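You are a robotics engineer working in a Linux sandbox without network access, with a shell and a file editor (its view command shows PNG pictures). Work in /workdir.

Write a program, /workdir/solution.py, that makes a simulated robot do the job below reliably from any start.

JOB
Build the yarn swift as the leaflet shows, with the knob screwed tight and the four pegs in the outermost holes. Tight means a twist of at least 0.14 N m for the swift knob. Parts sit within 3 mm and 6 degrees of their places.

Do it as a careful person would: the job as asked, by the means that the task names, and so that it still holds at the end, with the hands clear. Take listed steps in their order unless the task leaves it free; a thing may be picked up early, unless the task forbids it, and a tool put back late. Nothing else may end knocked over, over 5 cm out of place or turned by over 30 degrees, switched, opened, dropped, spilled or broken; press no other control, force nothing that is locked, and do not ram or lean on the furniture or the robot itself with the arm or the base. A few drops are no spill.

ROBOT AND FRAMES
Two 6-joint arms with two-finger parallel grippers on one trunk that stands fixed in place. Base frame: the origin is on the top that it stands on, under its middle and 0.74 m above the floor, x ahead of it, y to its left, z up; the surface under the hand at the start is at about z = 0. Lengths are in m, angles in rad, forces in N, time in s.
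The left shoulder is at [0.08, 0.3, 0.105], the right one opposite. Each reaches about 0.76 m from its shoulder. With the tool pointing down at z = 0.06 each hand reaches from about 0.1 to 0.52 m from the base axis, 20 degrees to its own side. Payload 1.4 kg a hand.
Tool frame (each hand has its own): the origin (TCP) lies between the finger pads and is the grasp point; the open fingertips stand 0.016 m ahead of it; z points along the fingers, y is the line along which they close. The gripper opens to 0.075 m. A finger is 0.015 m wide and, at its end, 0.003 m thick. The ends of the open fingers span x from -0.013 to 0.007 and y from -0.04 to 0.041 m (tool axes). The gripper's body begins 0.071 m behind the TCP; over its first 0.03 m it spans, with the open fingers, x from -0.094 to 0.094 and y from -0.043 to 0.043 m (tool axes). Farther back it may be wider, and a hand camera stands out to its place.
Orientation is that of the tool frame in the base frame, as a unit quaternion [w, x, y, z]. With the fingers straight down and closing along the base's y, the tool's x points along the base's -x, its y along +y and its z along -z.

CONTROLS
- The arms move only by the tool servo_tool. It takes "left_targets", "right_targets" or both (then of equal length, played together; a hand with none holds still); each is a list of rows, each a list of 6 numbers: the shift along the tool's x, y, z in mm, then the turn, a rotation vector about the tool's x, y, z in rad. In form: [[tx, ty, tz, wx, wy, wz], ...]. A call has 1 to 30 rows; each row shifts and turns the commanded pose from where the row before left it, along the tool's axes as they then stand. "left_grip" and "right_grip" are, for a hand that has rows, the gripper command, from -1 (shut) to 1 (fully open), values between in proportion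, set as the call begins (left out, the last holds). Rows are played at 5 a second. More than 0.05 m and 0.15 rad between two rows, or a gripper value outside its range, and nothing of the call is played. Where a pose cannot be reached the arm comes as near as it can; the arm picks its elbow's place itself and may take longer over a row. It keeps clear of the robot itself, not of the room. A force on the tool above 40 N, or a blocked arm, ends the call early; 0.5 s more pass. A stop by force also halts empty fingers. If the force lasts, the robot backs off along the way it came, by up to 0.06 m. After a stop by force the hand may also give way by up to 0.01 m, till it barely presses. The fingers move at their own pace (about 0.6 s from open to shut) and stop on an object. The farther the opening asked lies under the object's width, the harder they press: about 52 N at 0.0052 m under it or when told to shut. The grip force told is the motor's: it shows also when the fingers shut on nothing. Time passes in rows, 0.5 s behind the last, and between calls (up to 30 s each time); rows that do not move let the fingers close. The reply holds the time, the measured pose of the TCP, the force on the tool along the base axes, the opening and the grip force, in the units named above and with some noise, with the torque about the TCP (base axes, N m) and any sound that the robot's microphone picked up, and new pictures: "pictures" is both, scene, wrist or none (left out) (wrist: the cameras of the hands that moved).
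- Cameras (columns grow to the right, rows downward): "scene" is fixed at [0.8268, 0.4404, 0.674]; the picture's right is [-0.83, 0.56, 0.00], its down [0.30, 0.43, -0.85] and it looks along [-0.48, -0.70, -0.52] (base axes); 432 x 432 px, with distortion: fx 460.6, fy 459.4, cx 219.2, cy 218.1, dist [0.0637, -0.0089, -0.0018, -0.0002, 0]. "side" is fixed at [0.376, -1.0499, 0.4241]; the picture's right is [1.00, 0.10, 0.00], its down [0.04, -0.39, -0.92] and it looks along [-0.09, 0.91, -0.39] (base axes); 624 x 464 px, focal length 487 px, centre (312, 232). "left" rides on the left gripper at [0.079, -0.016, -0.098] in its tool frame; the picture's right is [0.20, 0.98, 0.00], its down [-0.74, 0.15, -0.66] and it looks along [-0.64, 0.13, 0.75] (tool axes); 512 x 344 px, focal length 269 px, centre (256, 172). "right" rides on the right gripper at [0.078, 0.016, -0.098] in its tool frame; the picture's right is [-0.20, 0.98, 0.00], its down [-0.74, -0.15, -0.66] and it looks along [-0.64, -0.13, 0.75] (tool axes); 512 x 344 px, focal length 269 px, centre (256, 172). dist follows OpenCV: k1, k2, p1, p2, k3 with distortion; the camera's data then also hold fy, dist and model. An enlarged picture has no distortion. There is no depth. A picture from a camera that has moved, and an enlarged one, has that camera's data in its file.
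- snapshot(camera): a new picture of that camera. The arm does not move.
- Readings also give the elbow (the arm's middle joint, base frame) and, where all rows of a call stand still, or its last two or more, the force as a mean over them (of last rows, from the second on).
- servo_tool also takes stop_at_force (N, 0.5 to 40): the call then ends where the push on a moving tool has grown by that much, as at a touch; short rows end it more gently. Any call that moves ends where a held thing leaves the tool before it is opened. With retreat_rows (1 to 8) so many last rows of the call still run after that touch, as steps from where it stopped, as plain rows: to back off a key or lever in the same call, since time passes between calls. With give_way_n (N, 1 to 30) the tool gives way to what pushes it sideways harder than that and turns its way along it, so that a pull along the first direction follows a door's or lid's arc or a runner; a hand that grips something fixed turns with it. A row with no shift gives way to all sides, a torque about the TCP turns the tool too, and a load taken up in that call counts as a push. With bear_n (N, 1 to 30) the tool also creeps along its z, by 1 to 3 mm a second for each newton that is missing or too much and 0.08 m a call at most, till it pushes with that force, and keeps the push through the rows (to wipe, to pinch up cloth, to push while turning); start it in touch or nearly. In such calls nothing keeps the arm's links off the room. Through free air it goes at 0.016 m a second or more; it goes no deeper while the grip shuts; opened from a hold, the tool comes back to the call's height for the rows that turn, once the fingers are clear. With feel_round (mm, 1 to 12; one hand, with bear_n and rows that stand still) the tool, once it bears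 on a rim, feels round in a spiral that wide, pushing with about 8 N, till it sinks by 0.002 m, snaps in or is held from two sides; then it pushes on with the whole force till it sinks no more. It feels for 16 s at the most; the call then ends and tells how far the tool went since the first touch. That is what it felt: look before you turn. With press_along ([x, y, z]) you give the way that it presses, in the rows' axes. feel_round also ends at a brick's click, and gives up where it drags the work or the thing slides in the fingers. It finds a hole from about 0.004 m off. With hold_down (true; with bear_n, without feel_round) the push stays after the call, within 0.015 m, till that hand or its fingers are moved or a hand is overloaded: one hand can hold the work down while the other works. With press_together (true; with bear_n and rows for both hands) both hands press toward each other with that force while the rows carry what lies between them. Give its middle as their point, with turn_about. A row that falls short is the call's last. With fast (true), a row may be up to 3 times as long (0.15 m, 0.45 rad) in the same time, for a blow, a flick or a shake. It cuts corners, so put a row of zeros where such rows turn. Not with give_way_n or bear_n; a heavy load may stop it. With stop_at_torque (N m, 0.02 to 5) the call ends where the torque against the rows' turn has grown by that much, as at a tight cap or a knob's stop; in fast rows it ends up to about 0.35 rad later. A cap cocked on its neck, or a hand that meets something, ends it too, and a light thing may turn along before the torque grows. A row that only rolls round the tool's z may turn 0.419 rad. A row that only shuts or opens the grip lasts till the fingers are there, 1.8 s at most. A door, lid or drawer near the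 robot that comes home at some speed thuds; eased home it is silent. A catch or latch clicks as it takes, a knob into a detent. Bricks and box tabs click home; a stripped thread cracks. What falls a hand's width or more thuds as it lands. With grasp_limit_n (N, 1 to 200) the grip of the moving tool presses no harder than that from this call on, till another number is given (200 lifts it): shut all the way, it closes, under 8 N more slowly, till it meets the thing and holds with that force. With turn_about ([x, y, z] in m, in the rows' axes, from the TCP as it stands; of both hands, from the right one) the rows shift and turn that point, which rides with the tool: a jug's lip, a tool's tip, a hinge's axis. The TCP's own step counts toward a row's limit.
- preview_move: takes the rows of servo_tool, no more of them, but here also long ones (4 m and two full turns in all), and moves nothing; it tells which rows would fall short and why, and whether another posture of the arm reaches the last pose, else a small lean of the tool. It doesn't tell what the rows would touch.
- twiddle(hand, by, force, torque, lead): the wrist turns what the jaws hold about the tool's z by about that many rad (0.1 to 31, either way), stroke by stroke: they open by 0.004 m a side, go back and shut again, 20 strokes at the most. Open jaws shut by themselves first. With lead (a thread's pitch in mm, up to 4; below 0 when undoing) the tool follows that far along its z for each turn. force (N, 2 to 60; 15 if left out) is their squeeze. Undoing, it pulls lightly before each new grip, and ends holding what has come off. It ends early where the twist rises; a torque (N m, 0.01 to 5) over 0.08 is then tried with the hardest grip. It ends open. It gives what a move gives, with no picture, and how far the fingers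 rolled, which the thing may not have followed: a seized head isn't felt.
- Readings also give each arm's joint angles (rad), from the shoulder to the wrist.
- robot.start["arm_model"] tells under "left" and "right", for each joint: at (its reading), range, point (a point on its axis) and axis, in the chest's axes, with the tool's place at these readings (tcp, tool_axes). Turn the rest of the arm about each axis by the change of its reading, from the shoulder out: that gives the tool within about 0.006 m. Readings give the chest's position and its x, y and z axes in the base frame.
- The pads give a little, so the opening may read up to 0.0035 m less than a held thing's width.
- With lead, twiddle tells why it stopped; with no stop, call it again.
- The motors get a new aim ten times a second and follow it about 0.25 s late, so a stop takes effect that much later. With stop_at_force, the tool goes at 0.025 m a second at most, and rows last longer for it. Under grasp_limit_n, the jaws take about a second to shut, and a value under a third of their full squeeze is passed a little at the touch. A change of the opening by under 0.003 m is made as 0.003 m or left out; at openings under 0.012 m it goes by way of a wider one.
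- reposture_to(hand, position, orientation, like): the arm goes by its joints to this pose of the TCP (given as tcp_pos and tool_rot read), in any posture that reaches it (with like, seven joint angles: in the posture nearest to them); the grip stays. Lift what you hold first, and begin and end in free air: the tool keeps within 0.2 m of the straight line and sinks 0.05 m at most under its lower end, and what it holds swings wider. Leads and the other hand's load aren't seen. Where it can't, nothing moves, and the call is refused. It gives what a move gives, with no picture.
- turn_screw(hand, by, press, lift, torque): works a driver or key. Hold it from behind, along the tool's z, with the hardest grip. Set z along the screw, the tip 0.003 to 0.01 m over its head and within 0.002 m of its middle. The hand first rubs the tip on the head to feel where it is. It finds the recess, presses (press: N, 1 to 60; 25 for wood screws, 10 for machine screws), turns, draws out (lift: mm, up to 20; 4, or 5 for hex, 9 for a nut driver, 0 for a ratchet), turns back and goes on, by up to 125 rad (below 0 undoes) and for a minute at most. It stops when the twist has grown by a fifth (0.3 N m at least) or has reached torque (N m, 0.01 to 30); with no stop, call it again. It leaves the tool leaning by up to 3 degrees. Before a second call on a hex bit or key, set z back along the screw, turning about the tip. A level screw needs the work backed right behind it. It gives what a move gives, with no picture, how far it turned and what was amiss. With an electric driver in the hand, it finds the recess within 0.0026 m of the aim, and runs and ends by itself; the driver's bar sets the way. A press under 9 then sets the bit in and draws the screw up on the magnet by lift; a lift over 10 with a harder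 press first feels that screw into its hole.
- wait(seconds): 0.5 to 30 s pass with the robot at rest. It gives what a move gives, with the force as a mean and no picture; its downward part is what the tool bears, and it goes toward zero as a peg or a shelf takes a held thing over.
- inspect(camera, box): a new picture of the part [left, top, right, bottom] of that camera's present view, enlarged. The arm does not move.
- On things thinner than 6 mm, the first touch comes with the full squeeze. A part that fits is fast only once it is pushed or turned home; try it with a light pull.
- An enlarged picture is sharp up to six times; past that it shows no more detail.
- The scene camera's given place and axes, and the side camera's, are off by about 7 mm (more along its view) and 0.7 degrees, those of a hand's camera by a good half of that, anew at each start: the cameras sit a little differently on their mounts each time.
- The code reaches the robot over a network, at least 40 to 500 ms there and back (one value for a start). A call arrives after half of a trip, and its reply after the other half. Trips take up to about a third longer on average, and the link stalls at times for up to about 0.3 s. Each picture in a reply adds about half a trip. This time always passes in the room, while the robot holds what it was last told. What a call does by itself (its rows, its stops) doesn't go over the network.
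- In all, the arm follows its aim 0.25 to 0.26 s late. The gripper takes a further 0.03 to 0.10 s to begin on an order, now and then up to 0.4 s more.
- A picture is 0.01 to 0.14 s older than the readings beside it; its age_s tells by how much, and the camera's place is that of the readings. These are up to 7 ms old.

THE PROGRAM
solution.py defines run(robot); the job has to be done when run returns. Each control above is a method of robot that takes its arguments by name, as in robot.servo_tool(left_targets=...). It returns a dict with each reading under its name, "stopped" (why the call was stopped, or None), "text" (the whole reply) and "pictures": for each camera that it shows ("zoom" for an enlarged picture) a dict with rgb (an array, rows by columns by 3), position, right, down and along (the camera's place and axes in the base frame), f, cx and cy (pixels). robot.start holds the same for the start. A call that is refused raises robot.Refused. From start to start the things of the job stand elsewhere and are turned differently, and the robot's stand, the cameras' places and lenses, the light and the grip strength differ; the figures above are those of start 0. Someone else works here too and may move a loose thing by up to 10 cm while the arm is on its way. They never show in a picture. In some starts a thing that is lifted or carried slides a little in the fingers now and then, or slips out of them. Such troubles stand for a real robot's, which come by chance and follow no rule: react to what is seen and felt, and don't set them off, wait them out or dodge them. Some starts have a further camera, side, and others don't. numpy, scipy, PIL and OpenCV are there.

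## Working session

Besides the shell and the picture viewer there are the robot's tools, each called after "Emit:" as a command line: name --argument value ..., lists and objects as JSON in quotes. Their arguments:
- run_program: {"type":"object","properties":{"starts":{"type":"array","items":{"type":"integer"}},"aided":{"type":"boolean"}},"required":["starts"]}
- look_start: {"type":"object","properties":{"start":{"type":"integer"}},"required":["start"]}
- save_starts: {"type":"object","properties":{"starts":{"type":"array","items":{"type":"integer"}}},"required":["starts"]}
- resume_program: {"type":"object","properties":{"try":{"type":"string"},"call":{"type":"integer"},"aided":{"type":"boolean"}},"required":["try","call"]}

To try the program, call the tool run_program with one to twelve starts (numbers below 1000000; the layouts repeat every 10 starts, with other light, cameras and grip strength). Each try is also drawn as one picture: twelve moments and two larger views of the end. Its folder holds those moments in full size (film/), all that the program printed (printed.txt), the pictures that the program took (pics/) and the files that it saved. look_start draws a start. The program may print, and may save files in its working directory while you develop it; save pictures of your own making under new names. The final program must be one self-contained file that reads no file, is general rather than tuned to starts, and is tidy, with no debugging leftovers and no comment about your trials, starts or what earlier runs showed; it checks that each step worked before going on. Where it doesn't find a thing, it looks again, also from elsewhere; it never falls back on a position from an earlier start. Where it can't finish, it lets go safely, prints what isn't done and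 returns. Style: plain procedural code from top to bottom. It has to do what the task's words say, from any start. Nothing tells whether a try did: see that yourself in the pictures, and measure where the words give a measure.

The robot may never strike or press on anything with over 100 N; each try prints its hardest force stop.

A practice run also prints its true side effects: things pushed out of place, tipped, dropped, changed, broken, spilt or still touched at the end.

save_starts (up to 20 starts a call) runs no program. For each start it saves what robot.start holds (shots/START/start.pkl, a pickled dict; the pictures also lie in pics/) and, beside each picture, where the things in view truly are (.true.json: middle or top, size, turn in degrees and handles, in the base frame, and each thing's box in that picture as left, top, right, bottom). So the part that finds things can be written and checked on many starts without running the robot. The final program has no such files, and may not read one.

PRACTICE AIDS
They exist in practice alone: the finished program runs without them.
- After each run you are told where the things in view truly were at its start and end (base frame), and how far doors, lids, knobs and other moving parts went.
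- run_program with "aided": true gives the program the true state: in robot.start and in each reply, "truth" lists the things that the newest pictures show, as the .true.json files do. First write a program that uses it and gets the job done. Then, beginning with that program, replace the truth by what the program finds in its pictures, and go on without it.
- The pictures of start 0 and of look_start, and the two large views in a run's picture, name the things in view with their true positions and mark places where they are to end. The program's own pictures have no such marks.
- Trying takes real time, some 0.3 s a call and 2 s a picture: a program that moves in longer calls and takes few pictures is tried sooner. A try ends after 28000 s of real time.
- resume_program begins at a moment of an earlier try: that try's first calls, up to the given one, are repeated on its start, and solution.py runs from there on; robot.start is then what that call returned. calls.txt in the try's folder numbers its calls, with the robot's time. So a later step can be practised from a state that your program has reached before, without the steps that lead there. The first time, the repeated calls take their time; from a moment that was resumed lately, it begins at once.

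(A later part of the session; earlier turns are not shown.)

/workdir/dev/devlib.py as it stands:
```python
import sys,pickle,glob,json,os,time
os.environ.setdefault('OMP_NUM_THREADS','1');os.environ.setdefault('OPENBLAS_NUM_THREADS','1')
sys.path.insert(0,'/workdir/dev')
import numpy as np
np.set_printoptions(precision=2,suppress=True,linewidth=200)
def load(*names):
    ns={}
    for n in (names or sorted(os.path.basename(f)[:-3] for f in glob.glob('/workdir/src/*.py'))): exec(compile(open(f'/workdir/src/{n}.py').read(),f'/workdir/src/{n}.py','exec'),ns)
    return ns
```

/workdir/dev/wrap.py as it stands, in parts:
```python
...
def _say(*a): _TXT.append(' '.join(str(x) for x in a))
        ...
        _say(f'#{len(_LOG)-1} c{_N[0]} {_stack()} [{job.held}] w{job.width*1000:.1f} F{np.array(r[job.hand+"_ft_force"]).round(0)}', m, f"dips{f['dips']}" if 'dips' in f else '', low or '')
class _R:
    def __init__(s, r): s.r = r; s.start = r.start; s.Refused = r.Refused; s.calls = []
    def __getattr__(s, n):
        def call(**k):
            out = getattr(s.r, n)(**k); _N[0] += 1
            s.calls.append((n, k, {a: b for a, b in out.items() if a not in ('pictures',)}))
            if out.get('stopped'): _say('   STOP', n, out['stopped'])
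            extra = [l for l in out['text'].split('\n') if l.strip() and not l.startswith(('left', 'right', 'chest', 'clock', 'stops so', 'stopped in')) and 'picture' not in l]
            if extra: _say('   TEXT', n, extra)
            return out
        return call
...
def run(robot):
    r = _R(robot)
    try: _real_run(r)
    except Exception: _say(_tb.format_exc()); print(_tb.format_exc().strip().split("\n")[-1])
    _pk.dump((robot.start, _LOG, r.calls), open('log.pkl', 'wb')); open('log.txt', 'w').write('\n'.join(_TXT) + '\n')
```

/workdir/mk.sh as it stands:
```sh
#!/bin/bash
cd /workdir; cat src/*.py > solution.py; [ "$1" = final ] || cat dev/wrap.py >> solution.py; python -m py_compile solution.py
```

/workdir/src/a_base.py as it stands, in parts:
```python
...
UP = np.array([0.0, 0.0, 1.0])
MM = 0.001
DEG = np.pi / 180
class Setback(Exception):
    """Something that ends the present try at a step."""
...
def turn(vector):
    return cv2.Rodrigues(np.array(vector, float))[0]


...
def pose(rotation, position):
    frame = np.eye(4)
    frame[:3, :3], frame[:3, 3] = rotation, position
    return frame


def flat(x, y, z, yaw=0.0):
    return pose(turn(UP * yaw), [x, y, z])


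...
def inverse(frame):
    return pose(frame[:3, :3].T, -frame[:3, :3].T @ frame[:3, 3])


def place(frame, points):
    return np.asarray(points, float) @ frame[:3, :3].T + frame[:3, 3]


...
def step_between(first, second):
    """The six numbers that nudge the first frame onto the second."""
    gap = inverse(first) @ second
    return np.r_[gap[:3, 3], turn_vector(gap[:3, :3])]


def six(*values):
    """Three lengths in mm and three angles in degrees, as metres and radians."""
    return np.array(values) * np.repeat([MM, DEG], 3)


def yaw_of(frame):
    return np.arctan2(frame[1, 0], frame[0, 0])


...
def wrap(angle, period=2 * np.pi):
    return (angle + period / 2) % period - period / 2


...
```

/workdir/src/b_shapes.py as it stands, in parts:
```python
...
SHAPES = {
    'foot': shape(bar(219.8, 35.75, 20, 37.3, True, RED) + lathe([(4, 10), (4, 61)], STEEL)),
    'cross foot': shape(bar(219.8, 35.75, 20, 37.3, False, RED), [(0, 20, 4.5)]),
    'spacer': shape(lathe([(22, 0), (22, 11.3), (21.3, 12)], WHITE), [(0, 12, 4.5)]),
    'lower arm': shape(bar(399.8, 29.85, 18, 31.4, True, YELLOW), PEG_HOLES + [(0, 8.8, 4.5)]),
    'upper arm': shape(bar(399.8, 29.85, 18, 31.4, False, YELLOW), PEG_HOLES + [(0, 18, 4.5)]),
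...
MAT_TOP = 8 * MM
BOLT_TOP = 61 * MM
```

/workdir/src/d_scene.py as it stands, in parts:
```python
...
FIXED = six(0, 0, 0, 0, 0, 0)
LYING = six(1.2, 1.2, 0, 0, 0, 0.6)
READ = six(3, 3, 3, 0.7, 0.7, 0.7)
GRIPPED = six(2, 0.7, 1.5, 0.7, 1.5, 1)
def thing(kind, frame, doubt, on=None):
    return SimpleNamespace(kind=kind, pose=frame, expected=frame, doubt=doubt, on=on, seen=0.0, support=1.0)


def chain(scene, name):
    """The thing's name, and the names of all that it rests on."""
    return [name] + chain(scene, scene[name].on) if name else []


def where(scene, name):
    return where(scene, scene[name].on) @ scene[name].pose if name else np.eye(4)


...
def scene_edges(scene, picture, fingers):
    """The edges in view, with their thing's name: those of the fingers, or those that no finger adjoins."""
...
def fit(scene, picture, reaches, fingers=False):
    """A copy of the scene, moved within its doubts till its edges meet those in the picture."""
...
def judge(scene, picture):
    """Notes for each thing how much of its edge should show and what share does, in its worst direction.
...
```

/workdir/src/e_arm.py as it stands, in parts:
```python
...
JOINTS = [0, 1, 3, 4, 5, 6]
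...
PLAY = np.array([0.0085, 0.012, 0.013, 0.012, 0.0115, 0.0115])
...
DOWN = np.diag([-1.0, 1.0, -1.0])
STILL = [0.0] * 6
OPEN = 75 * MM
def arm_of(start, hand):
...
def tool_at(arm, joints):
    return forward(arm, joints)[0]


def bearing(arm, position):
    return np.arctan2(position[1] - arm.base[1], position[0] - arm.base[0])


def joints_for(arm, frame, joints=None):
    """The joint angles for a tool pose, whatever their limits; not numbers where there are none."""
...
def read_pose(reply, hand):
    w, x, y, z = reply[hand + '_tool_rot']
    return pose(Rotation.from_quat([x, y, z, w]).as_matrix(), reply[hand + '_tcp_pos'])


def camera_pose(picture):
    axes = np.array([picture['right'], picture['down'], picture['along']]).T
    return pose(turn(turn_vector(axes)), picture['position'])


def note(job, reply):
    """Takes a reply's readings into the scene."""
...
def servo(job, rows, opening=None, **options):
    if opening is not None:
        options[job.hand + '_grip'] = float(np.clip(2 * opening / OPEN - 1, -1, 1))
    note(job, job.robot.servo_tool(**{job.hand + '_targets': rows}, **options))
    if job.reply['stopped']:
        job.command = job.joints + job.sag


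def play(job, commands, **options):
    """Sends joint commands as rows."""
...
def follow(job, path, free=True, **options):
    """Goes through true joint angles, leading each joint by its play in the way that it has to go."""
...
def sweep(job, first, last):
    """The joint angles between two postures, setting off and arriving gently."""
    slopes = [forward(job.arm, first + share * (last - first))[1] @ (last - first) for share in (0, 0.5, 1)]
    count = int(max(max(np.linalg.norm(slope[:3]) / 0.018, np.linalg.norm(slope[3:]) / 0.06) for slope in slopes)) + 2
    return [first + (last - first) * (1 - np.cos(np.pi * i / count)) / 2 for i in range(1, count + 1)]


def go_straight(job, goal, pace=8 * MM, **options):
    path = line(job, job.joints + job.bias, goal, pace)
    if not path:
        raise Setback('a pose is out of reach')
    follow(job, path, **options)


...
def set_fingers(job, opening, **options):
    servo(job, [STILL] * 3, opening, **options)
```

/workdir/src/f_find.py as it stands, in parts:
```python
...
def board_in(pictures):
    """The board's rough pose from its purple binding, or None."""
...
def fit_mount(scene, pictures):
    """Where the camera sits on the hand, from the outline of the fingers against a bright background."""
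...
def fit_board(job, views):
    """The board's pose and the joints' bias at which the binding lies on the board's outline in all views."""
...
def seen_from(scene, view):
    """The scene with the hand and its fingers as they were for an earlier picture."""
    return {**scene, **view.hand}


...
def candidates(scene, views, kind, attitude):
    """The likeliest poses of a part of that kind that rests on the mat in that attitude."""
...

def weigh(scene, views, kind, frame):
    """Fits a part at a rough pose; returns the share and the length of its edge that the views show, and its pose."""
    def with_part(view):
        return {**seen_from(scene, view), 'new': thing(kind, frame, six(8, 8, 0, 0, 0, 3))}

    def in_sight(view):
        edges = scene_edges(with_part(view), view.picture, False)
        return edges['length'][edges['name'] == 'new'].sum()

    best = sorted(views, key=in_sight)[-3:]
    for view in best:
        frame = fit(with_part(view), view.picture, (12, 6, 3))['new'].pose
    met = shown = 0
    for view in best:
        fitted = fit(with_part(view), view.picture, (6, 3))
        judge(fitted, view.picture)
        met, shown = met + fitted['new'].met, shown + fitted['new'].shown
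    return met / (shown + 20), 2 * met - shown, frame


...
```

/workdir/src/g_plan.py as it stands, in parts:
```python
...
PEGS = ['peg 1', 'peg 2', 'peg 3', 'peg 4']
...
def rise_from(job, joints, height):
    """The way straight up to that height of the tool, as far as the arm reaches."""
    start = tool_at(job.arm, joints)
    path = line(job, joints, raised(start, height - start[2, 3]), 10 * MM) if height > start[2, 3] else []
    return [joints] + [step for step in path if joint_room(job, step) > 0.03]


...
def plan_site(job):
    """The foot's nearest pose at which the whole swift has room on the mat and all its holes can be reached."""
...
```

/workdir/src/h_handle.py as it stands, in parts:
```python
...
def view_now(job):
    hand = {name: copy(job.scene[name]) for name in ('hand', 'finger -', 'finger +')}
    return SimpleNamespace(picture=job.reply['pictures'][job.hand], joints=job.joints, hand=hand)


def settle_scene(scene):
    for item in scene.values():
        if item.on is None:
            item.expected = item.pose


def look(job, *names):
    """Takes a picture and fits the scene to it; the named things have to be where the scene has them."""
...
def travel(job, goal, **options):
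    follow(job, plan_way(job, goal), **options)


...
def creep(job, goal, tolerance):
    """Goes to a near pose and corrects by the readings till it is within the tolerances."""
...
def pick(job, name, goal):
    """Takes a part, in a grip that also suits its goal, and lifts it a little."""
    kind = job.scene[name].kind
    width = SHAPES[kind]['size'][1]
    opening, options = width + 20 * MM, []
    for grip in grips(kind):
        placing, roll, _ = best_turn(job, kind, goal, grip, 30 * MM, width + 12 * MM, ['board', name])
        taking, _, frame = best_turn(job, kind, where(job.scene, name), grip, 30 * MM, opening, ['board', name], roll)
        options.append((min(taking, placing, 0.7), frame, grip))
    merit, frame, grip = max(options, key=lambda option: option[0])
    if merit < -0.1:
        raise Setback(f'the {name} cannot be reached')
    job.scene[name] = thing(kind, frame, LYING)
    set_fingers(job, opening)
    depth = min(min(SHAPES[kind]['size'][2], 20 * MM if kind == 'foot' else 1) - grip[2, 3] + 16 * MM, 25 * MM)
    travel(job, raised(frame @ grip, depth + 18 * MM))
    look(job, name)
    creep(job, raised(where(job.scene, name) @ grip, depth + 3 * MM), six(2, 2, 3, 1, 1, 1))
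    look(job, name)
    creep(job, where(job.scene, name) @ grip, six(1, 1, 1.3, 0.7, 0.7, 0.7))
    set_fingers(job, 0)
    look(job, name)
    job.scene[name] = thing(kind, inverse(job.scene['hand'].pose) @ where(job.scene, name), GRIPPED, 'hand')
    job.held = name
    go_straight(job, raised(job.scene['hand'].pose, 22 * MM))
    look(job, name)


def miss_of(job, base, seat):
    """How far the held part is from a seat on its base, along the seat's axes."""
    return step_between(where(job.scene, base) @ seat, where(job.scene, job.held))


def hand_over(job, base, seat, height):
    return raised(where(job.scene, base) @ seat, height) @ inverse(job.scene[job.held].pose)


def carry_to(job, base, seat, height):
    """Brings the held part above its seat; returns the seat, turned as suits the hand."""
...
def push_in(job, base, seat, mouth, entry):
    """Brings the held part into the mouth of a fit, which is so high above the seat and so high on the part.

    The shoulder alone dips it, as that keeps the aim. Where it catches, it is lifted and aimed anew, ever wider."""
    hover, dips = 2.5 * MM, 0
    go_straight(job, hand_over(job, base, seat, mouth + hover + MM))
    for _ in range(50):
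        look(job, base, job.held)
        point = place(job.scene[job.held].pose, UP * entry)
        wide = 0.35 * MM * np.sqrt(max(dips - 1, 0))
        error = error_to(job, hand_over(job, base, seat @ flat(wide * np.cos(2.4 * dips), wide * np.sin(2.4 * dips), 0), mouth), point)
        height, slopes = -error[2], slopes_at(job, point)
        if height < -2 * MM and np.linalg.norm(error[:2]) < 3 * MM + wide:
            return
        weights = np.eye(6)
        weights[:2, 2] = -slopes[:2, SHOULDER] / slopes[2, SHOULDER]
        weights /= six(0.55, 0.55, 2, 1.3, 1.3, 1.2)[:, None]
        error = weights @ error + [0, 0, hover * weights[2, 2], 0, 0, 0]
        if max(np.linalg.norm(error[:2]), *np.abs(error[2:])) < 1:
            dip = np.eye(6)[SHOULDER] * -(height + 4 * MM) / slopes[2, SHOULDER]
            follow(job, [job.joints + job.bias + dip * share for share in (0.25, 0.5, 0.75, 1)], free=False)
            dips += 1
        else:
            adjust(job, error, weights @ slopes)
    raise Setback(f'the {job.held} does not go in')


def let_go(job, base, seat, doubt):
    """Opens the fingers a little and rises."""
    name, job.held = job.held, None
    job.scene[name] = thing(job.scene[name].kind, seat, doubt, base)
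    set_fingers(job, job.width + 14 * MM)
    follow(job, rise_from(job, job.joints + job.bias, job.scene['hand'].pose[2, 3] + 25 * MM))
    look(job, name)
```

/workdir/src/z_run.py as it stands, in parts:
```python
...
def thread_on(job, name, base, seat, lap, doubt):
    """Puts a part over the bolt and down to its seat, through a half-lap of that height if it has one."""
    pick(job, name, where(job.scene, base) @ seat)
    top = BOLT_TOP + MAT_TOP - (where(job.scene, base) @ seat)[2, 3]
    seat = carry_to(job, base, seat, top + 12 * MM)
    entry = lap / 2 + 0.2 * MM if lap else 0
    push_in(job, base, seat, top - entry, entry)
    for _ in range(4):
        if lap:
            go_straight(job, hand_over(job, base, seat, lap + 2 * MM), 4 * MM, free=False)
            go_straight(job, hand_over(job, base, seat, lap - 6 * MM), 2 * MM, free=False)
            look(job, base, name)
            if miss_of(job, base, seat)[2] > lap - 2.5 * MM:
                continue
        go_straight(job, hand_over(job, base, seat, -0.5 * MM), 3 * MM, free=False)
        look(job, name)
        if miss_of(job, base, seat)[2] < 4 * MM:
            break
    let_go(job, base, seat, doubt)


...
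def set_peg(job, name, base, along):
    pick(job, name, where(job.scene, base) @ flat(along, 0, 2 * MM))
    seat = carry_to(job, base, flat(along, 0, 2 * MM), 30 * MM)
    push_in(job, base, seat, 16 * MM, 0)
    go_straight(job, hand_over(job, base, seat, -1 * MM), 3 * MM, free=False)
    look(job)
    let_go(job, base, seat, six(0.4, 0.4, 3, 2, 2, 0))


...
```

View /tmp/o.png

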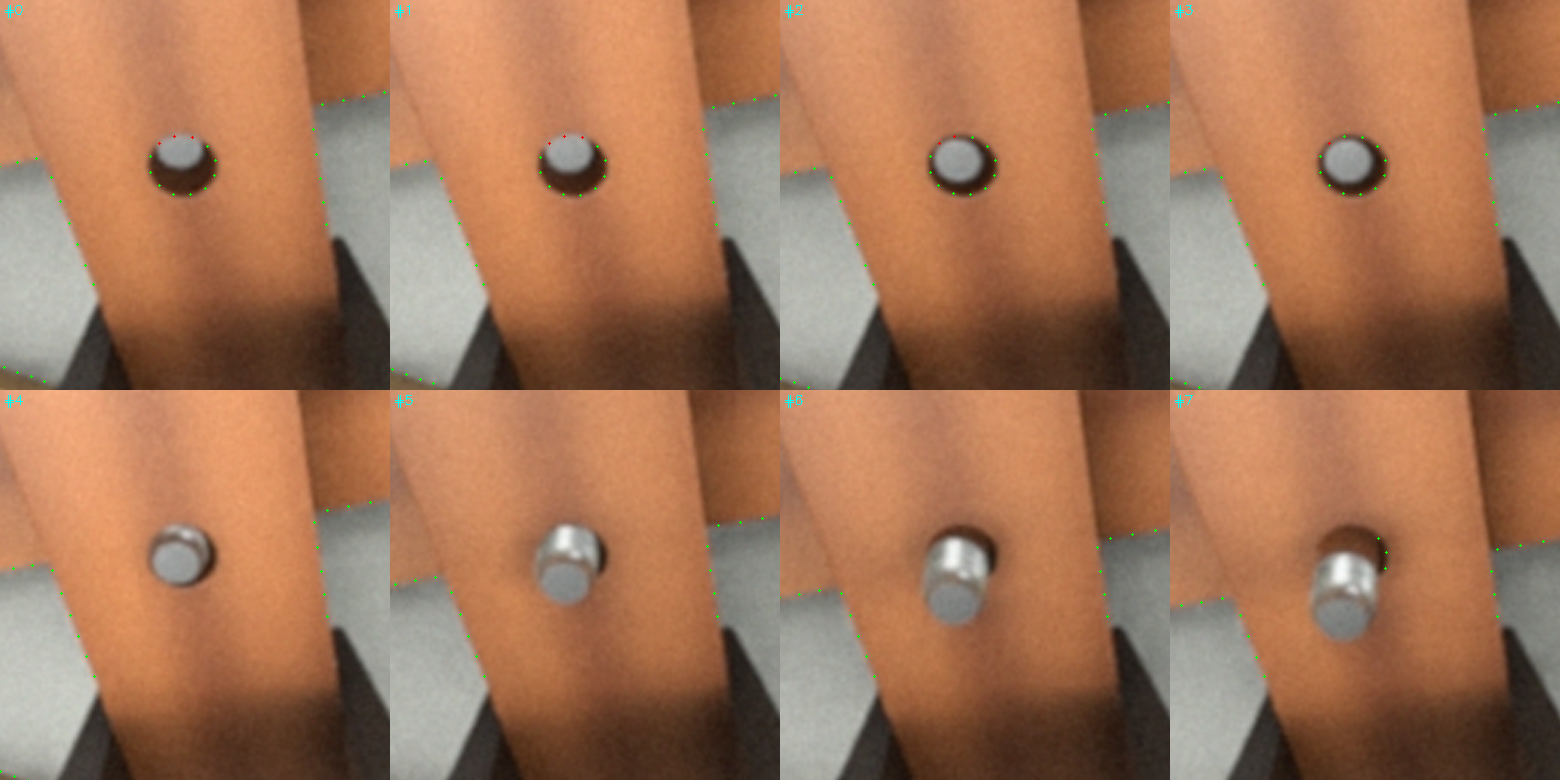

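```bash
cd /workdir && python - <<'EOF'
def sub(path, a, b, n=1):
    s=open(path).read(); assert a in s, (path, a); open(path,'w').write(s.replace(a,b,n))
sub('src/h_handle.py', "hover, dips = 2.5 * MM, 0", "hover, dips = 2.3 * MM, 0")
sub('src/h_handle.py', "if height < -2 * MM and", "if height < -1.8 * MM and")
sub('src/h_handle.py', "-(height + 4 * MM)", "-(height + 3.5 * MM)")
sub('src/h_handle.py', "def let_go(", '''def lower(job, base, seat):
    """Lowers the held part along its fit by steps too short to twist it in the fingers; eases it where it sticks."""
    stuck = False
    for _ in range(30):
        miss = miss_of(job, base, seat)
        if miss[2] < 2 * MM or stuck and miss[2] < 3.5 * MM:
            return
        straight = np.linalg.norm(miss[:2]) < 1.8 * MM and np.abs(miss[3:]).max() < 1.3 * DEG
        drop = -1.5 * MM if stuck else min(7.5 * MM, miss[2] + 0.5 * MM) if straight else 1 * MM
        go_straight(job, hand_over(job, base, seat, miss[2] - drop), 2 * MM, free=False)
        look(job, base, job.held)
        stuck = straight and not stuck and miss_of(job, base, seat)[2] > miss[2] - 0.4 * drop
    raise Setback(f'the {job.held} does not go down')


def let_go(''')
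s=open('src/z_run.py').read()
a=s.index("    for _ in range(4):\n        if lap:"); b=s.index("    let_go(job, base, seat, doubt)")
s=s[:a]+"    lower(job, base, seat)\n"+s[b:]
s=s.replace("""    go_straight(job, hand_over(job, base, seat, -1 * MM), 3 * MM, free=False)
    look(job)
""","""    lower(job, base, seat)
""")
open('src/z_run.py','w').write(s)
EOF
./mk.sh
```

```text
(no output)
```

Emit:
run_program --starts '[0]' --aided true

```text
start 0: the program ran to its end; ended at 75 s after 37 calls; force stops 0; side effects: none; picture: runs/016_start0/film.png
truly, at the start (base frame, m): swift foot middle [0.233, -0.35, 0.038], turned 90.0 degrees; cross foot middle [0.258, -0.59, 0.018], turned -180.0 degrees; nylon spacer middle [0.178, -0.515, 0.014], turned -90.0 degrees; swift arm middle [0.363, -0.335, 0.017], turned 90.0 degrees; swift arm middle [0.426, -0.335, 0.017], turned 90.0 degrees; yarn peg middle [0.388, -0.075, 0.056], turned -90.0 degrees; yarn peg middle [0.333, -0.075, 0.056], turned -90.0 degrees; yarn peg middle [0.278, -0.075, 0.056], turned -90.0 degrees; yarn peg middle [0.223, -0.075, 0.056], turned -90.0 degrees; swift knob middle [0.208, -0.175, 0.02], turned -90.0 degrees; swift parts board middle [0.288, -0.35, 0.013], turned 90.0 degrees
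truly, at the end (base frame, m): swift foot middle [0.234, -0.321, 0.038], turned 130.0 degrees; cross foot middle [0.343, -0.609, 0.018], turned -178.0 degrees; nylon spacer middle [0.178, -0.515, 0.014], turned -90.0 degrees; swift arm middle [0.363, -0.335, 0.017], turned 90.0 degrees; swift arm middle [0.426, -0.335, 0.017], turned 90.0 degrees; yarn peg middle [0.388, -0.075, 0.056], turned -90.0 degrees; yarn peg middle [0.333, -0.075, 0.056], turned -90.0 degrees; yarn peg middle [0.278, -0.075, 0.056], turned -90.0 degrees; yarn peg middle [0.223, -0.075, 0.056], turned -90.0 degrees; swift knob middle [0.208, -0.175, 0.02], turned -90.0 degrees; red napkin middle [0.155, -0.774, 0.022], its own corners [[0.244, -0.859, 0.019], [0.245, -0.694, 0.004], [0.076, -0.693, 0.031], [0.08, -0.859, 0.039]], 42% lying open; swift parts board middle [0.288, -0.35, 0.013], turned 90.0 degrees; napkin tray middle [0.073, -0.775, 0.02], turned 90.0 degrees; blue napkin middle [-0.01, -0.777, 0.021], its own corners [[0.064, -0.859, 0.004], [0.067, -0.695, 0.042], [-0.095, -0.691, 0.029], [-0.075, -0.859, 0.004]], 40% lying open
<run_path>.Setback: the cross foot is not where it was
```

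```bash
cd /workdir; cut -c1-170 runs/016_start0/log.txt | grep -v "^ *File\|^    " | sed 's/<thread_on//; s/  */ /g' | tail -n +12
```

```text
(no output)
```

```bash
cd /workdir && python - <<'EOF'
def sub(path, a, b, n=1):
    s=open(path).read(); assert a in s, (path, a); open(path,'w').write(s.replace(a,b,n))
s=open('src/f_find.py').read()
a=s.index("def weigh(")
s=s[:a]+'''def weigh(scene, views, name, item):
    """Fits a thing at a rough pose; returns the share and the length of its edge that the views show, and its pose."""
    def with_part(view):
        return {**seen_from(scene, view), name: thing(item.kind, frame, item.doubt, item.on)}

    def in_sight(view):
        edges = scene_edges(with_part(view), view.picture, False)
        return edges['length'][edges['name'] == name].sum()

    frame = item.pose
    best = sorted(views, key=in_sight)[-3:]
    for view in best:
        frame = fit(with_part(view), view.picture, (12, 6, 3))[name].pose
    met = shown = 0
    for view in best:
        fitted = fit(with_part(view), view.picture, (6, 3))
        judge(fitted, view.picture)
        met, shown = met + fitted[name].met, shown + fitted[name].shown
    return met / (shown + 20), 2 * met - shown, frame


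def find_part(scene, views, name, kind):
    """Puts a part into the scene where the views show it best; returns whether they do."""
    twin = {'foot': 'cross foot', 'cross foot': 'foot', 'lower arm': 'upper arm', 'upper arm': 'lower arm'}.get(kind)
    best = 0.6
    for frame in candidates(scene, views, kind, np.eye(4)):
        share, gain, fitted = weigh(scene, views, name, thing(kind, frame, ROUGH))
        if share > best and (not twin or gain > weigh(scene, views, name, thing(twin, fitted, ROUGH))[1]):
            best, found = share, fitted
        if best > 0.8:
            break
    if best > 0.6:
        scene[name] = thing(kind, found, LYING)
    return best > 0.6


'''
open('src/f_find.py','w').write(s)
sub('src/d_scene.py', "READ = six", "ROUGH = six(8, 8, 0, 0, 0, 3)\nREAD = six")
sub('src/h_handle.py', "    job.held = name\n", "    job.held, job.origin = name, lying\n")
sub('src/h_handle.py', "    job.scene[name] = thing(kind, inverse(job.scene['hand'].pose) @ where(job.scene, name), GRIPPED, 'hand')\n",
 "    lying = where(job.scene, name)\n    job.scene[name] = thing(kind, inverse(job.scene['hand'].pose) @ lying, GRIPPED, 'hand')\n")
EOF
cat > src/z_run.py <<'EOF'
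# ---------------------------------------------------------------- the job

# What goes onto the bolt, in order: on what it rests, its seat there, the height of its half-lap, and its play.
STACK = {'cross foot': ('foot', flat(0, 0, 0, np.pi / 2), 20 * MM, six(0.4, 0.4, 1, 0.3, 0.3, 1)),
         'spacer': ('foot', flat(0, 0, 20 * MM), 0, six(0.4, 0.4, 1, 0.3, 0.3, 0)),
         'lower arm': ('foot', flat(0, 0, 32 * MM), 0, six(0.4, 0.4, 1, 0.3, 0.3, 4)),
         'upper arm': ('lower arm', flat(0, 0, 0, np.pi / 2), 18 * MM, six(0.4, 0.4, 1, 0.3, 0.3, 1))}
HAND = ('hand', 'camera', 'finger -', 'finger +')


def begin(robot):
    start = robot.start
    board = board_in(start['pictures'].values())
    hand = 'right' if board[1, 3] < 0 else 'left'
    mount = inverse(read_pose(start, hand)) @ camera_pose(start['pictures'][hand])
    scene = {'hand': thing(None, np.eye(4), READ), 'camera': thing(None, mount, FIXED, 'hand'),
             'finger -': thing('finger -', np.eye(4), FIXED, 'hand'), 'finger +': thing('finger +', np.eye(4), FIXED, 'hand'),
             'board': thing('board', board, FIXED)}
    job = SimpleNamespace(robot=robot, hand=hand, arm=arm_of(start, hand), scene=scene, held=None,
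                          joints=np.array(start[hand + '_joint angles'])[JOINTS], bias=np.zeros(6), sag=np.zeros(6), play=PLAY)
    note(job, start)
    job.command = job.joints
    return job


def fitted(job, name):
    """Whether the part has been built into the swift."""
    return name in job.scene and 'foot' in chain(job.scene, name)[1:]


def above(job, azimuth, radius, height):
    return pose(turn(UP * azimuth) @ DOWN, job.arm.base + [radius * np.cos(azimuth), radius * np.sin(azimuth), height])


def look_around(job):
    """Pictures of the whole board from above, by which the camera's mount, the board and the bias are set."""
    ends = sorted(bearing(job.arm, end) for end in place(job.scene['board'].pose, [[-0.28, 0, 0], [0.28, 0, 0]]))
    azimuths = np.linspace(*ends, 4)
    follow(job, rise_from(job, job.joints + job.bias, 0.16), opening=OPEN)
    views = []
    for azimuth, radius in [(a, 0.28) for a in azimuths] + [(a, 0.15) for a in azimuths[::-1]]:
        follow(job, sweep(job, job.joints + job.bias, joints_for(job.arm, above(job, azimuth, radius, 0.16))))
        servo(job, [STILL], pictures='wrist')
        views.append(view_now(job))
    job.scene['camera'].pose = fit_mount(job.scene, [view.picture for view in views])
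    board, job.bias = fit_board(job, views)
    shift = board @ inverse(job.scene['board'].pose)
    for name, item in job.scene.items():
        if item.on is None:
            item.pose = item.expected = shift @ item.pose
    for view in views:
        view.hand['hand'] = thing(None, tool_at(job.arm, view.joints + job.bias), READ)
    return views


def survey(job):
    """Looks the board over, checks what is built and finds every loose part anew."""
    views = look_around(job)
    built = [name for name in job.scene if fitted(job, name)]
    scene = {name: item for name, item in job.scene.items() if name in (*HAND, 'board', *built) or name == 'foot' and built}
    for name in built[::-1]:
        if weigh(scene, views, name, scene[name])[0] < 0.45:
            del scene[name]
        elif name not in PEGS:
            break
    for name in ('lower arm', 'upper arm', 'foot', 'cross foot', 'rack', 'knob', 'spacer'):
        if name not in scene and not find_part(scene, views, name, name):
            print(f'the {name} is not to be seen')
    holes = [scene['rack'].pose @ flat(x * MM, 0, 2 * MM) for x in (-82.5, -27.5, 27.5, 82.5)]
    for hole in sorted(holes, key=lambda hole: np.linalg.norm(hole[:3, 3] - job.arm.base)):
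        name = next((name for name in PEGS if name not in scene), None)
        share = weigh(scene, views, name, thing('peg', hole, LYING))[0] if name else 0
        if share > 0.45:
            scene[name] = thing('peg', hole, LYING)
    for view in views + views:
        scene = fit(seen_from(scene, view), view.picture, (10, 5, 3))
        settle_scene(scene)
    job.scene = scene
    job.bias = joints_for(job.arm, scene['hand'].pose, job.joints + job.bias) - job.joints


def set_down(job, site):
    """Puts the held part on the mat."""
    seat = carry_to(job, None, site, 15 * MM)
    creep(job, hand_over(job, None, seat, 4 * MM), six(2, 2, 2, 1, 1, 1))
    go_straight(job, hand_over(job, None, seat, -0.5 * MM), 3 * MM, free=False)
    look(job, job.held)
    lying = where(job.scene, job.held)
    let_go(job, None, flat(*lying[:2, 3], MAT_TOP, yaw_of(lying)), LYING)


def set_foot(job):
    site = plan_site(job)
    if np.abs(step_between(site, job.scene['foot'].pose)).max() > 1e-6:
        pick(job, 'foot', site)
        set_down(job, site)


def thread_on(job, name, base, seat, lap, doubt):
    """Puts a part over the bolt and down to its seat, through a half-lap of that height if it has one."""
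    pick(job, name, where(job.scene, base) @ seat)
    top = BOLT_TOP + MAT_TOP - (where(job.scene, base) @ seat)[2, 3]
    seat = carry_to(job, base, seat, top + 12 * MM)
    entry = lap / 2 + 0.2 * MM if lap else 0
    push_in(job, base, seat, top - entry, entry)
    lower(job, base, seat)
    let_go(job, base, seat, doubt)


def screw_knob(job):
    pick(job, 'knob', where(job.scene, 'foot') @ flat(0, 0, 50 * MM))
    seat = carry_to(job, 'foot', flat(0, 0, 50 * MM), 25 * MM)
    raise KeyError('stop here')


def set_peg(job, name, base, along):
    pick(job, name, where(job.scene, base) @ flat(along, 0, 2 * MM))
    seat = carry_to(job, base, flat(along, 0, 2 * MM), 30 * MM)
    push_in(job, base, seat, 16 * MM, 0)
    lower(job, base, seat)
    let_go(job, base, seat, six(0.4, 0.4, 3, 2, 2, 0))


def build(job):
    if not fitted(job, 'cross foot'):
        set_foot(job)
    for name, fit_on_bolt in STACK.items():
        if not fitted(job, name):
            thread_on(job, name, *fit_on_bolt)
    screw_knob(job)
    holes = [(arm, side * 0.18) for arm in ('lower arm', 'upper arm') for side in (-1, 1)]
    holes.sort(key=lambda hole: -np.linalg.norm(place(where(job.scene, hole[0]), [hole[1], 0, 0]) - job.scene['rack'].pose[:3, 3]))
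    for name, hole in zip(PEGS, holes):
        set_peg(job, name, *hole)
    travel(job, above(job, 0, 0.22, 0.17))


def free_hand(job):
    """Gets the fingers empty after a setback."""
    if job.held and job.width > SHAPES[job.scene[job.held].kind]['size'][1] - 7 * MM:
        raise KeyError('still holding')
    if job.held:
        del job.scene[job.held]
    job.held = None
    set_fingers(job, min(job.width + 14 * MM, OPEN))


def run(robot):
    job = begin(robot)
    for _ in range(6):
        try:
            survey(job)
            build(job)
            return
        except Setback as setback:
            print(setback)
            free_hand(job)


EOF
python - <<'EOF'
s=open('/workdir/dev/wrap.py').read()
s=s.replace("class _R:","""_print = print
def print(*a): _say('PRINT', *a); _print(*a)
_SURV = []
_look_around = look_around
def look_around(job):
    v = _look_around(job); _SURV.append(dict(views=v, scene={n: copy(i) for n, i in job.scene.items()}, call=_N[0], truth=job.reply.get('truth'))); _say('SURVEY c', _N[0]); return v
_weigh = weigh
def weigh(scene, views, name, item):
    out = _weigh(scene, views, name, item); _say(f'      weigh {name} as {item.kind}: {out[0]:.2f} {out[1]:.0f} at', out[2][:3, 3] * 1000); return out
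class _R:""")
s=s.replace("_pk.dump((robot.start, _LOG, r.calls), open('log.pkl', 'wb'));","_pk.dump((robot.start, _LOG, r.calls), open('log.pkl', 'wb')); _pk.dump(_SURV, open('surv.pkl', 'wb'));")
open('/workdir/dev/wrap.py','w').write(s)
EOF
./mk.sh; cat > lg.sh <<'EOF'
#!/bin/bash
grep -v "^ *File\|^    [a-z~^ ]*[~^]\|^    [a-z]" runs/$1/log.txt | sed 's/<thread_on//; s/<build//; s/<set_peg//; s/  */ /g' | cut -c1-${2:-170}
EOF
chmod +x lg.sh
```

```text
(no output)
```

Emit:
run_program --starts '[0]' --aided true

```text
start 0: the program ran to its end; ended at 153 s after 96 calls; force stops 0; side effects: sw cross is still touched; picture: runs/017_start0/film.png
truly, at the start (base frame, m): swift foot middle [0.233, -0.35, 0.038], turned 90.0 degrees; cross foot middle [0.258, -0.59, 0.018], turned -180.0 degrees; nylon spacer middle [0.178, -0.515, 0.014], turned -90.0 degrees; swift arm middle [0.363, -0.335, 0.017], turned 90.0 degrees; swift arm middle [0.426, -0.335, 0.017], turned 90.0 degrees; yarn peg middle [0.388, -0.075, 0.056], turned -90.0 degrees; yarn peg middle [0.333, -0.075, 0.056], turned -90.0 degrees; yarn peg middle [0.278, -0.075, 0.056], turned -90.0 degrees; yarn peg middle [0.223, -0.075, 0.056], turned -90.0 degrees; swift knob middle [0.208, -0.175, 0.02], turned -90.0 degrees; swift parts board middle [0.288, -0.35, 0.013], turned 90.0 degrees
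truly, at the end (base frame, m): swift foot middle [0.234, -0.32, 0.038], turned 130.0 degrees; cross foot middle [0.234, -0.321, 0.019], turned -140.0 degrees; nylon spacer middle [0.178, -0.515, 0.014], turned -90.0 degrees; swift arm middle [0.363, -0.335, 0.017], turned 90.0 degrees; swift arm middle [0.426, -0.335, 0.017], turned 90.0 degrees; yarn peg middle [0.388, -0.075, 0.056], turned -90.0 degrees; yarn peg middle [0.333, -0.075, 0.056], turned -90.0 degrees; yarn peg middle [0.278, -0.075, 0.056], turned -90.0 degrees; yarn peg middle [0.223, -0.075, 0.056], turned -90.0 degrees; swift knob middle [0.208, -0.175, 0.02], turned -90.0 degrees; swift parts board middle [0.288, -0.35, 0.013], turned 90.0 degrees; yarn swift leaflet middle [-0.141, -0.308, 0.133], turned 95.0 degrees
the cross foot is not where it was
KeyError: 'still holding'
```

```bash
cd /workdir; ./lg.sh 017_start0
```

```text
SURVEY c 17
 weigh lower arm as lower arm: 0.99 3259 at [ 351.51 -332.85 8. ]
 weigh lower arm as upper arm: 0.88 2532 at [ 351.53 -333.17 8. ]
 weigh upper arm as upper arm: 0.92 2476 at [ 414.53 -332.14 8. ]
 weigh upper arm as lower arm: 0.83 1939 at [ 414.28 -332.38 8. ]
 weigh foot as foot: 0.97 2186 at [ 224.07 -347.72 8. ]
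 weigh foot as cross foot: 0.73 1088 at [ 222.45 -347.89 8. ]
 weigh cross foot as cross foot: 0.95 1609 at [ 249.73 -587.1 8. ]
 weigh cross foot as foot: 0.80 1059 at [ 249.04 -587.11 8. ]
 weigh rack as rack: 0.84 1172 at [294.81 -73.33 8. ]
 weigh knob as knob: 0.87 576 at [ 197.76 -172.71 8. ]
 weigh spacer as spacer: 0.96 922 at [ 169.22 -512.47 8. ]
 weigh peg 1 as peg: 0.91 525 at [213.31 -73.53 10. ]
 weigh peg 2 as peg: 0.94 628 at [267.55 -73.05 10. ]
 weigh peg 3 as peg: 0.94 632 at [322.86 -72.95 10. ]
 weigh peg 4 as peg: 0.95 492 at [377.59 -73.21 10. ]
#0 c20 pick<set_foot [None] w56.0 F[ 0. -1. 2.] g[ -0.56 0.87 -33.21 -0.46 0.32 -0.05] 
#1 c22 pick<set_foot [None] w56.0 F[-0. -1. 2.] g[ -0.11 0.86 -18.55 -0.3 -0.25 0.27] 
#2 c26 pick<set_foot [None] w35.7 F[1. 1. 4.] g[ 0.55 -0.05 1.23 0.07 -0.06 0.25] 
#3 c28 pick<set_foot [foot] w35.7 F[ 0. 0. -4.] g[ 0.5 -0.07 1.3 0.05 -0.06 0.25] 
#4 c30 carry_to<set_down<set_foot [foot] w35.7 F[-1. -1. 1.] [-0. 0.99 13.85 0.04 -0.59 -0.15] 
#5 c33 set_down<set_foot [foot] w35.7 F[1. 1. 3.] 
#6 c36 let_go<set_down<set_foot [None] w49.7 F[ 1. 1. -2.] 
#7 c39 pick [None] w55.6 F[0. 0. 2.] g[ -0.33 0.7 -34.59 0.14 0.08 0.09] 
#8 c41 pick [None] w55.6 F[ 1. -0. 3.] g[ -1.22 0.38 -20.42 0.34 -0.54 -0.17] 
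#9 c44 pick [None] w35.4 F[-2. 2. 3.] g[-0.52 0.23 0.3 0.18 -0.15 -0.11] 
#10 c46 pick [cross foot] w35.4 F[-0. 0. -4.] g[-0.89 0.03 0.75 0.07 -0.42 -0.2 ] 
#11 c48 carry_to [cross foot] w35.5 F[ 4. -1. 1.] [ 3.54 0.22 77.63 -0.06 -2.1 0.2 ] {'cross foot': (87, 0.51)}
#12 c50 push_in [cross foot] w35.5 F[ 1. -2. 1.] [ 2.44 0.28 52.72 -0.05 -0.01 -0.23] dips0 {'cross foot': (86, 0.43)}
#13 c52 push_in [cross foot] w35.5 F[ 0. 1. -1.] [ 1.25 0.15 52.61 0.07 0.31 0.02] dips0 {'cross foot': (86, 0.37)}
#14 c54 push_in [cross foot] w35.5 F[2. 3. 1.] [-0.12 -0.04 53.93 -0.07 0.04 -0.12] dips0 {'cross foot': (87, 0.42)}
#15 c56 push_in [cross foot] w35.5 F[0. 1. 2.] [ 1.74 -1.35 52.83 -0.2 -0.09 -0.44] dips0 {'cross foot': (87, 0.41)}
#16 c58 push_in [cross foot] w35.5 F[-1. -0. -1.] [-0. -0.31 52.64 0.18 0.41 -0.52] dips0 {'cross foot': (87, 0.37)}
#17 c60 push_in [cross foot] w35.5 F[-1. 0. 0.] [-3.75 -0.35 45.82 1.28 1.15 -0.5 ] dips1 
#18 c62 push_in [cross foot] w35.5 F[ 2. -1. -1.] [-1.42 0.43 53.52 -0.15 -1.19 0.73] dips1 
#19 c64 push_in [cross foot] w35.5 F[-3. -3. -2.] [-0.53 -0.2 52.62 0.42 0.17 0.51] dips1 {'cross foot': (88, 0.52)}
#20 c66 push_in [cross foot] w35.5 F[-4. -3. -3.] [-0.2 -0.34 53.17 0.33 0.11 0.26] dips1 {'cross foot': (88, 0.46)}
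#21 c68 push_in [cross foot] w35.5 F[-3. -1. -3.] [ 0.21 -0.61 53.75 0.21 0.04 0.78] dips1 {'cross foot': (88, 0.49)}
#22 c70 push_in [cross foot] w35.5 F[-3. -1. -3.] [-1.22 -0.42 47.89 1.28 1.97 1.08] dips2 {'upper arm': (28, 0.53)}
#23 c72 lower [cross foot] w35.5 F[3. 1. 0.] [-0.36 -0.63 49.11 0.01 -0.11 0.44] {'cross foot': (88, 0.57)}
#24 c74 lower [cross foot] w35.5 F[ 0. -1. 3.] [-1.04 -0.7 45.73 -0.35 0.3 -0.16] 
#25 c76 lower [cross foot] w35.5 F[-0. -0. 1.] [ 1.45 -0.99 40.69 -0.07 1.96 0.06] {'upper arm': (28, 0.41), 'cross foot': (71, 0.53)}
#26 c78 lower [cross foot] w35.5 F[3. 2. 1.] [ 1.76 -0.7 41.38 -0.26 -0.42 0.07] {'cross foot': (86, 0.36)}
#27 c80 lower [cross foot] w35.5 F[-0. 2. 1.] [ 1.53 -0.74 40.87 -0.08 -0.31 0.27] {'cross foot': (70, 0.44)}
#28 c82 lower [cross foot] w35.5 F[0. 0. 1.] [ 1.42 -0.71 34.25 -0.09 -0.21 -0.04] 
#29 c84 lower [cross foot] w35.5 F[-1. 1. 0.] [ 1.19 0.8 26.81 -0.25 -0.34 -0.23] {'upper arm': (26, 0.44), 'cross foot': (57, 0.49)}
#30 c86 lower [cross foot] w35.4 F[0. 1. 3.] [ 1.12 0.02 20.59 -0.27 0.04 0.11] {'cross foot': (54, 0.45)}
#31 c88 lower [cross foot] w35.4 F[1. 3. 4.] [ 0.45 -0.3 16.65 0.25 0.64 0.39] {'upper arm': (19, 0.58), 'cross foot': (54, 0.55)}
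#32 c90 lower [cross foot] w35.4 F[3. 2. 3.] [ 0.75 -0.45 13.51 -0.29 0.56 0.3 ] {'cross foot': (53, 0.54)}
#33 c92 lower [cross foot] w35.2 F[1. 2. 3.] [ 0.43 -0.38 7.84 -0.39 0.97 0.25] {'upper arm': (19, 0.55), 'cross foot': (53, 0.56)}
#34 c94 lower [cross foot] w35.2 F[5. 2. 2.] [-0.07 -0.14 3.52 0.03 0.25 0. ] {'upper arm': (15, 0.46)}
#35 c96 lower [cross foot] w35.2 F[1. 2. 4.] [ 0.29 -0.07 2.11 0.08 -0.31 0.17] {'cross foot': (53, 0.14)}
PRINT the cross foot is not where it was
Traceback (most recent call last):
<run_path>.Setback: the cross foot is not where it was

During handling of the above exception, another exception occurred:

Traceback (most recent call last):
KeyError: 'still holding'

PRINT KeyError: 'still holding'
```

```bash
cd /workdir && python dev/ov.py runs/017_start0 /tmp/o.png 2 60,0,460,290 13 17 33 35
```

```text
(no output)
```

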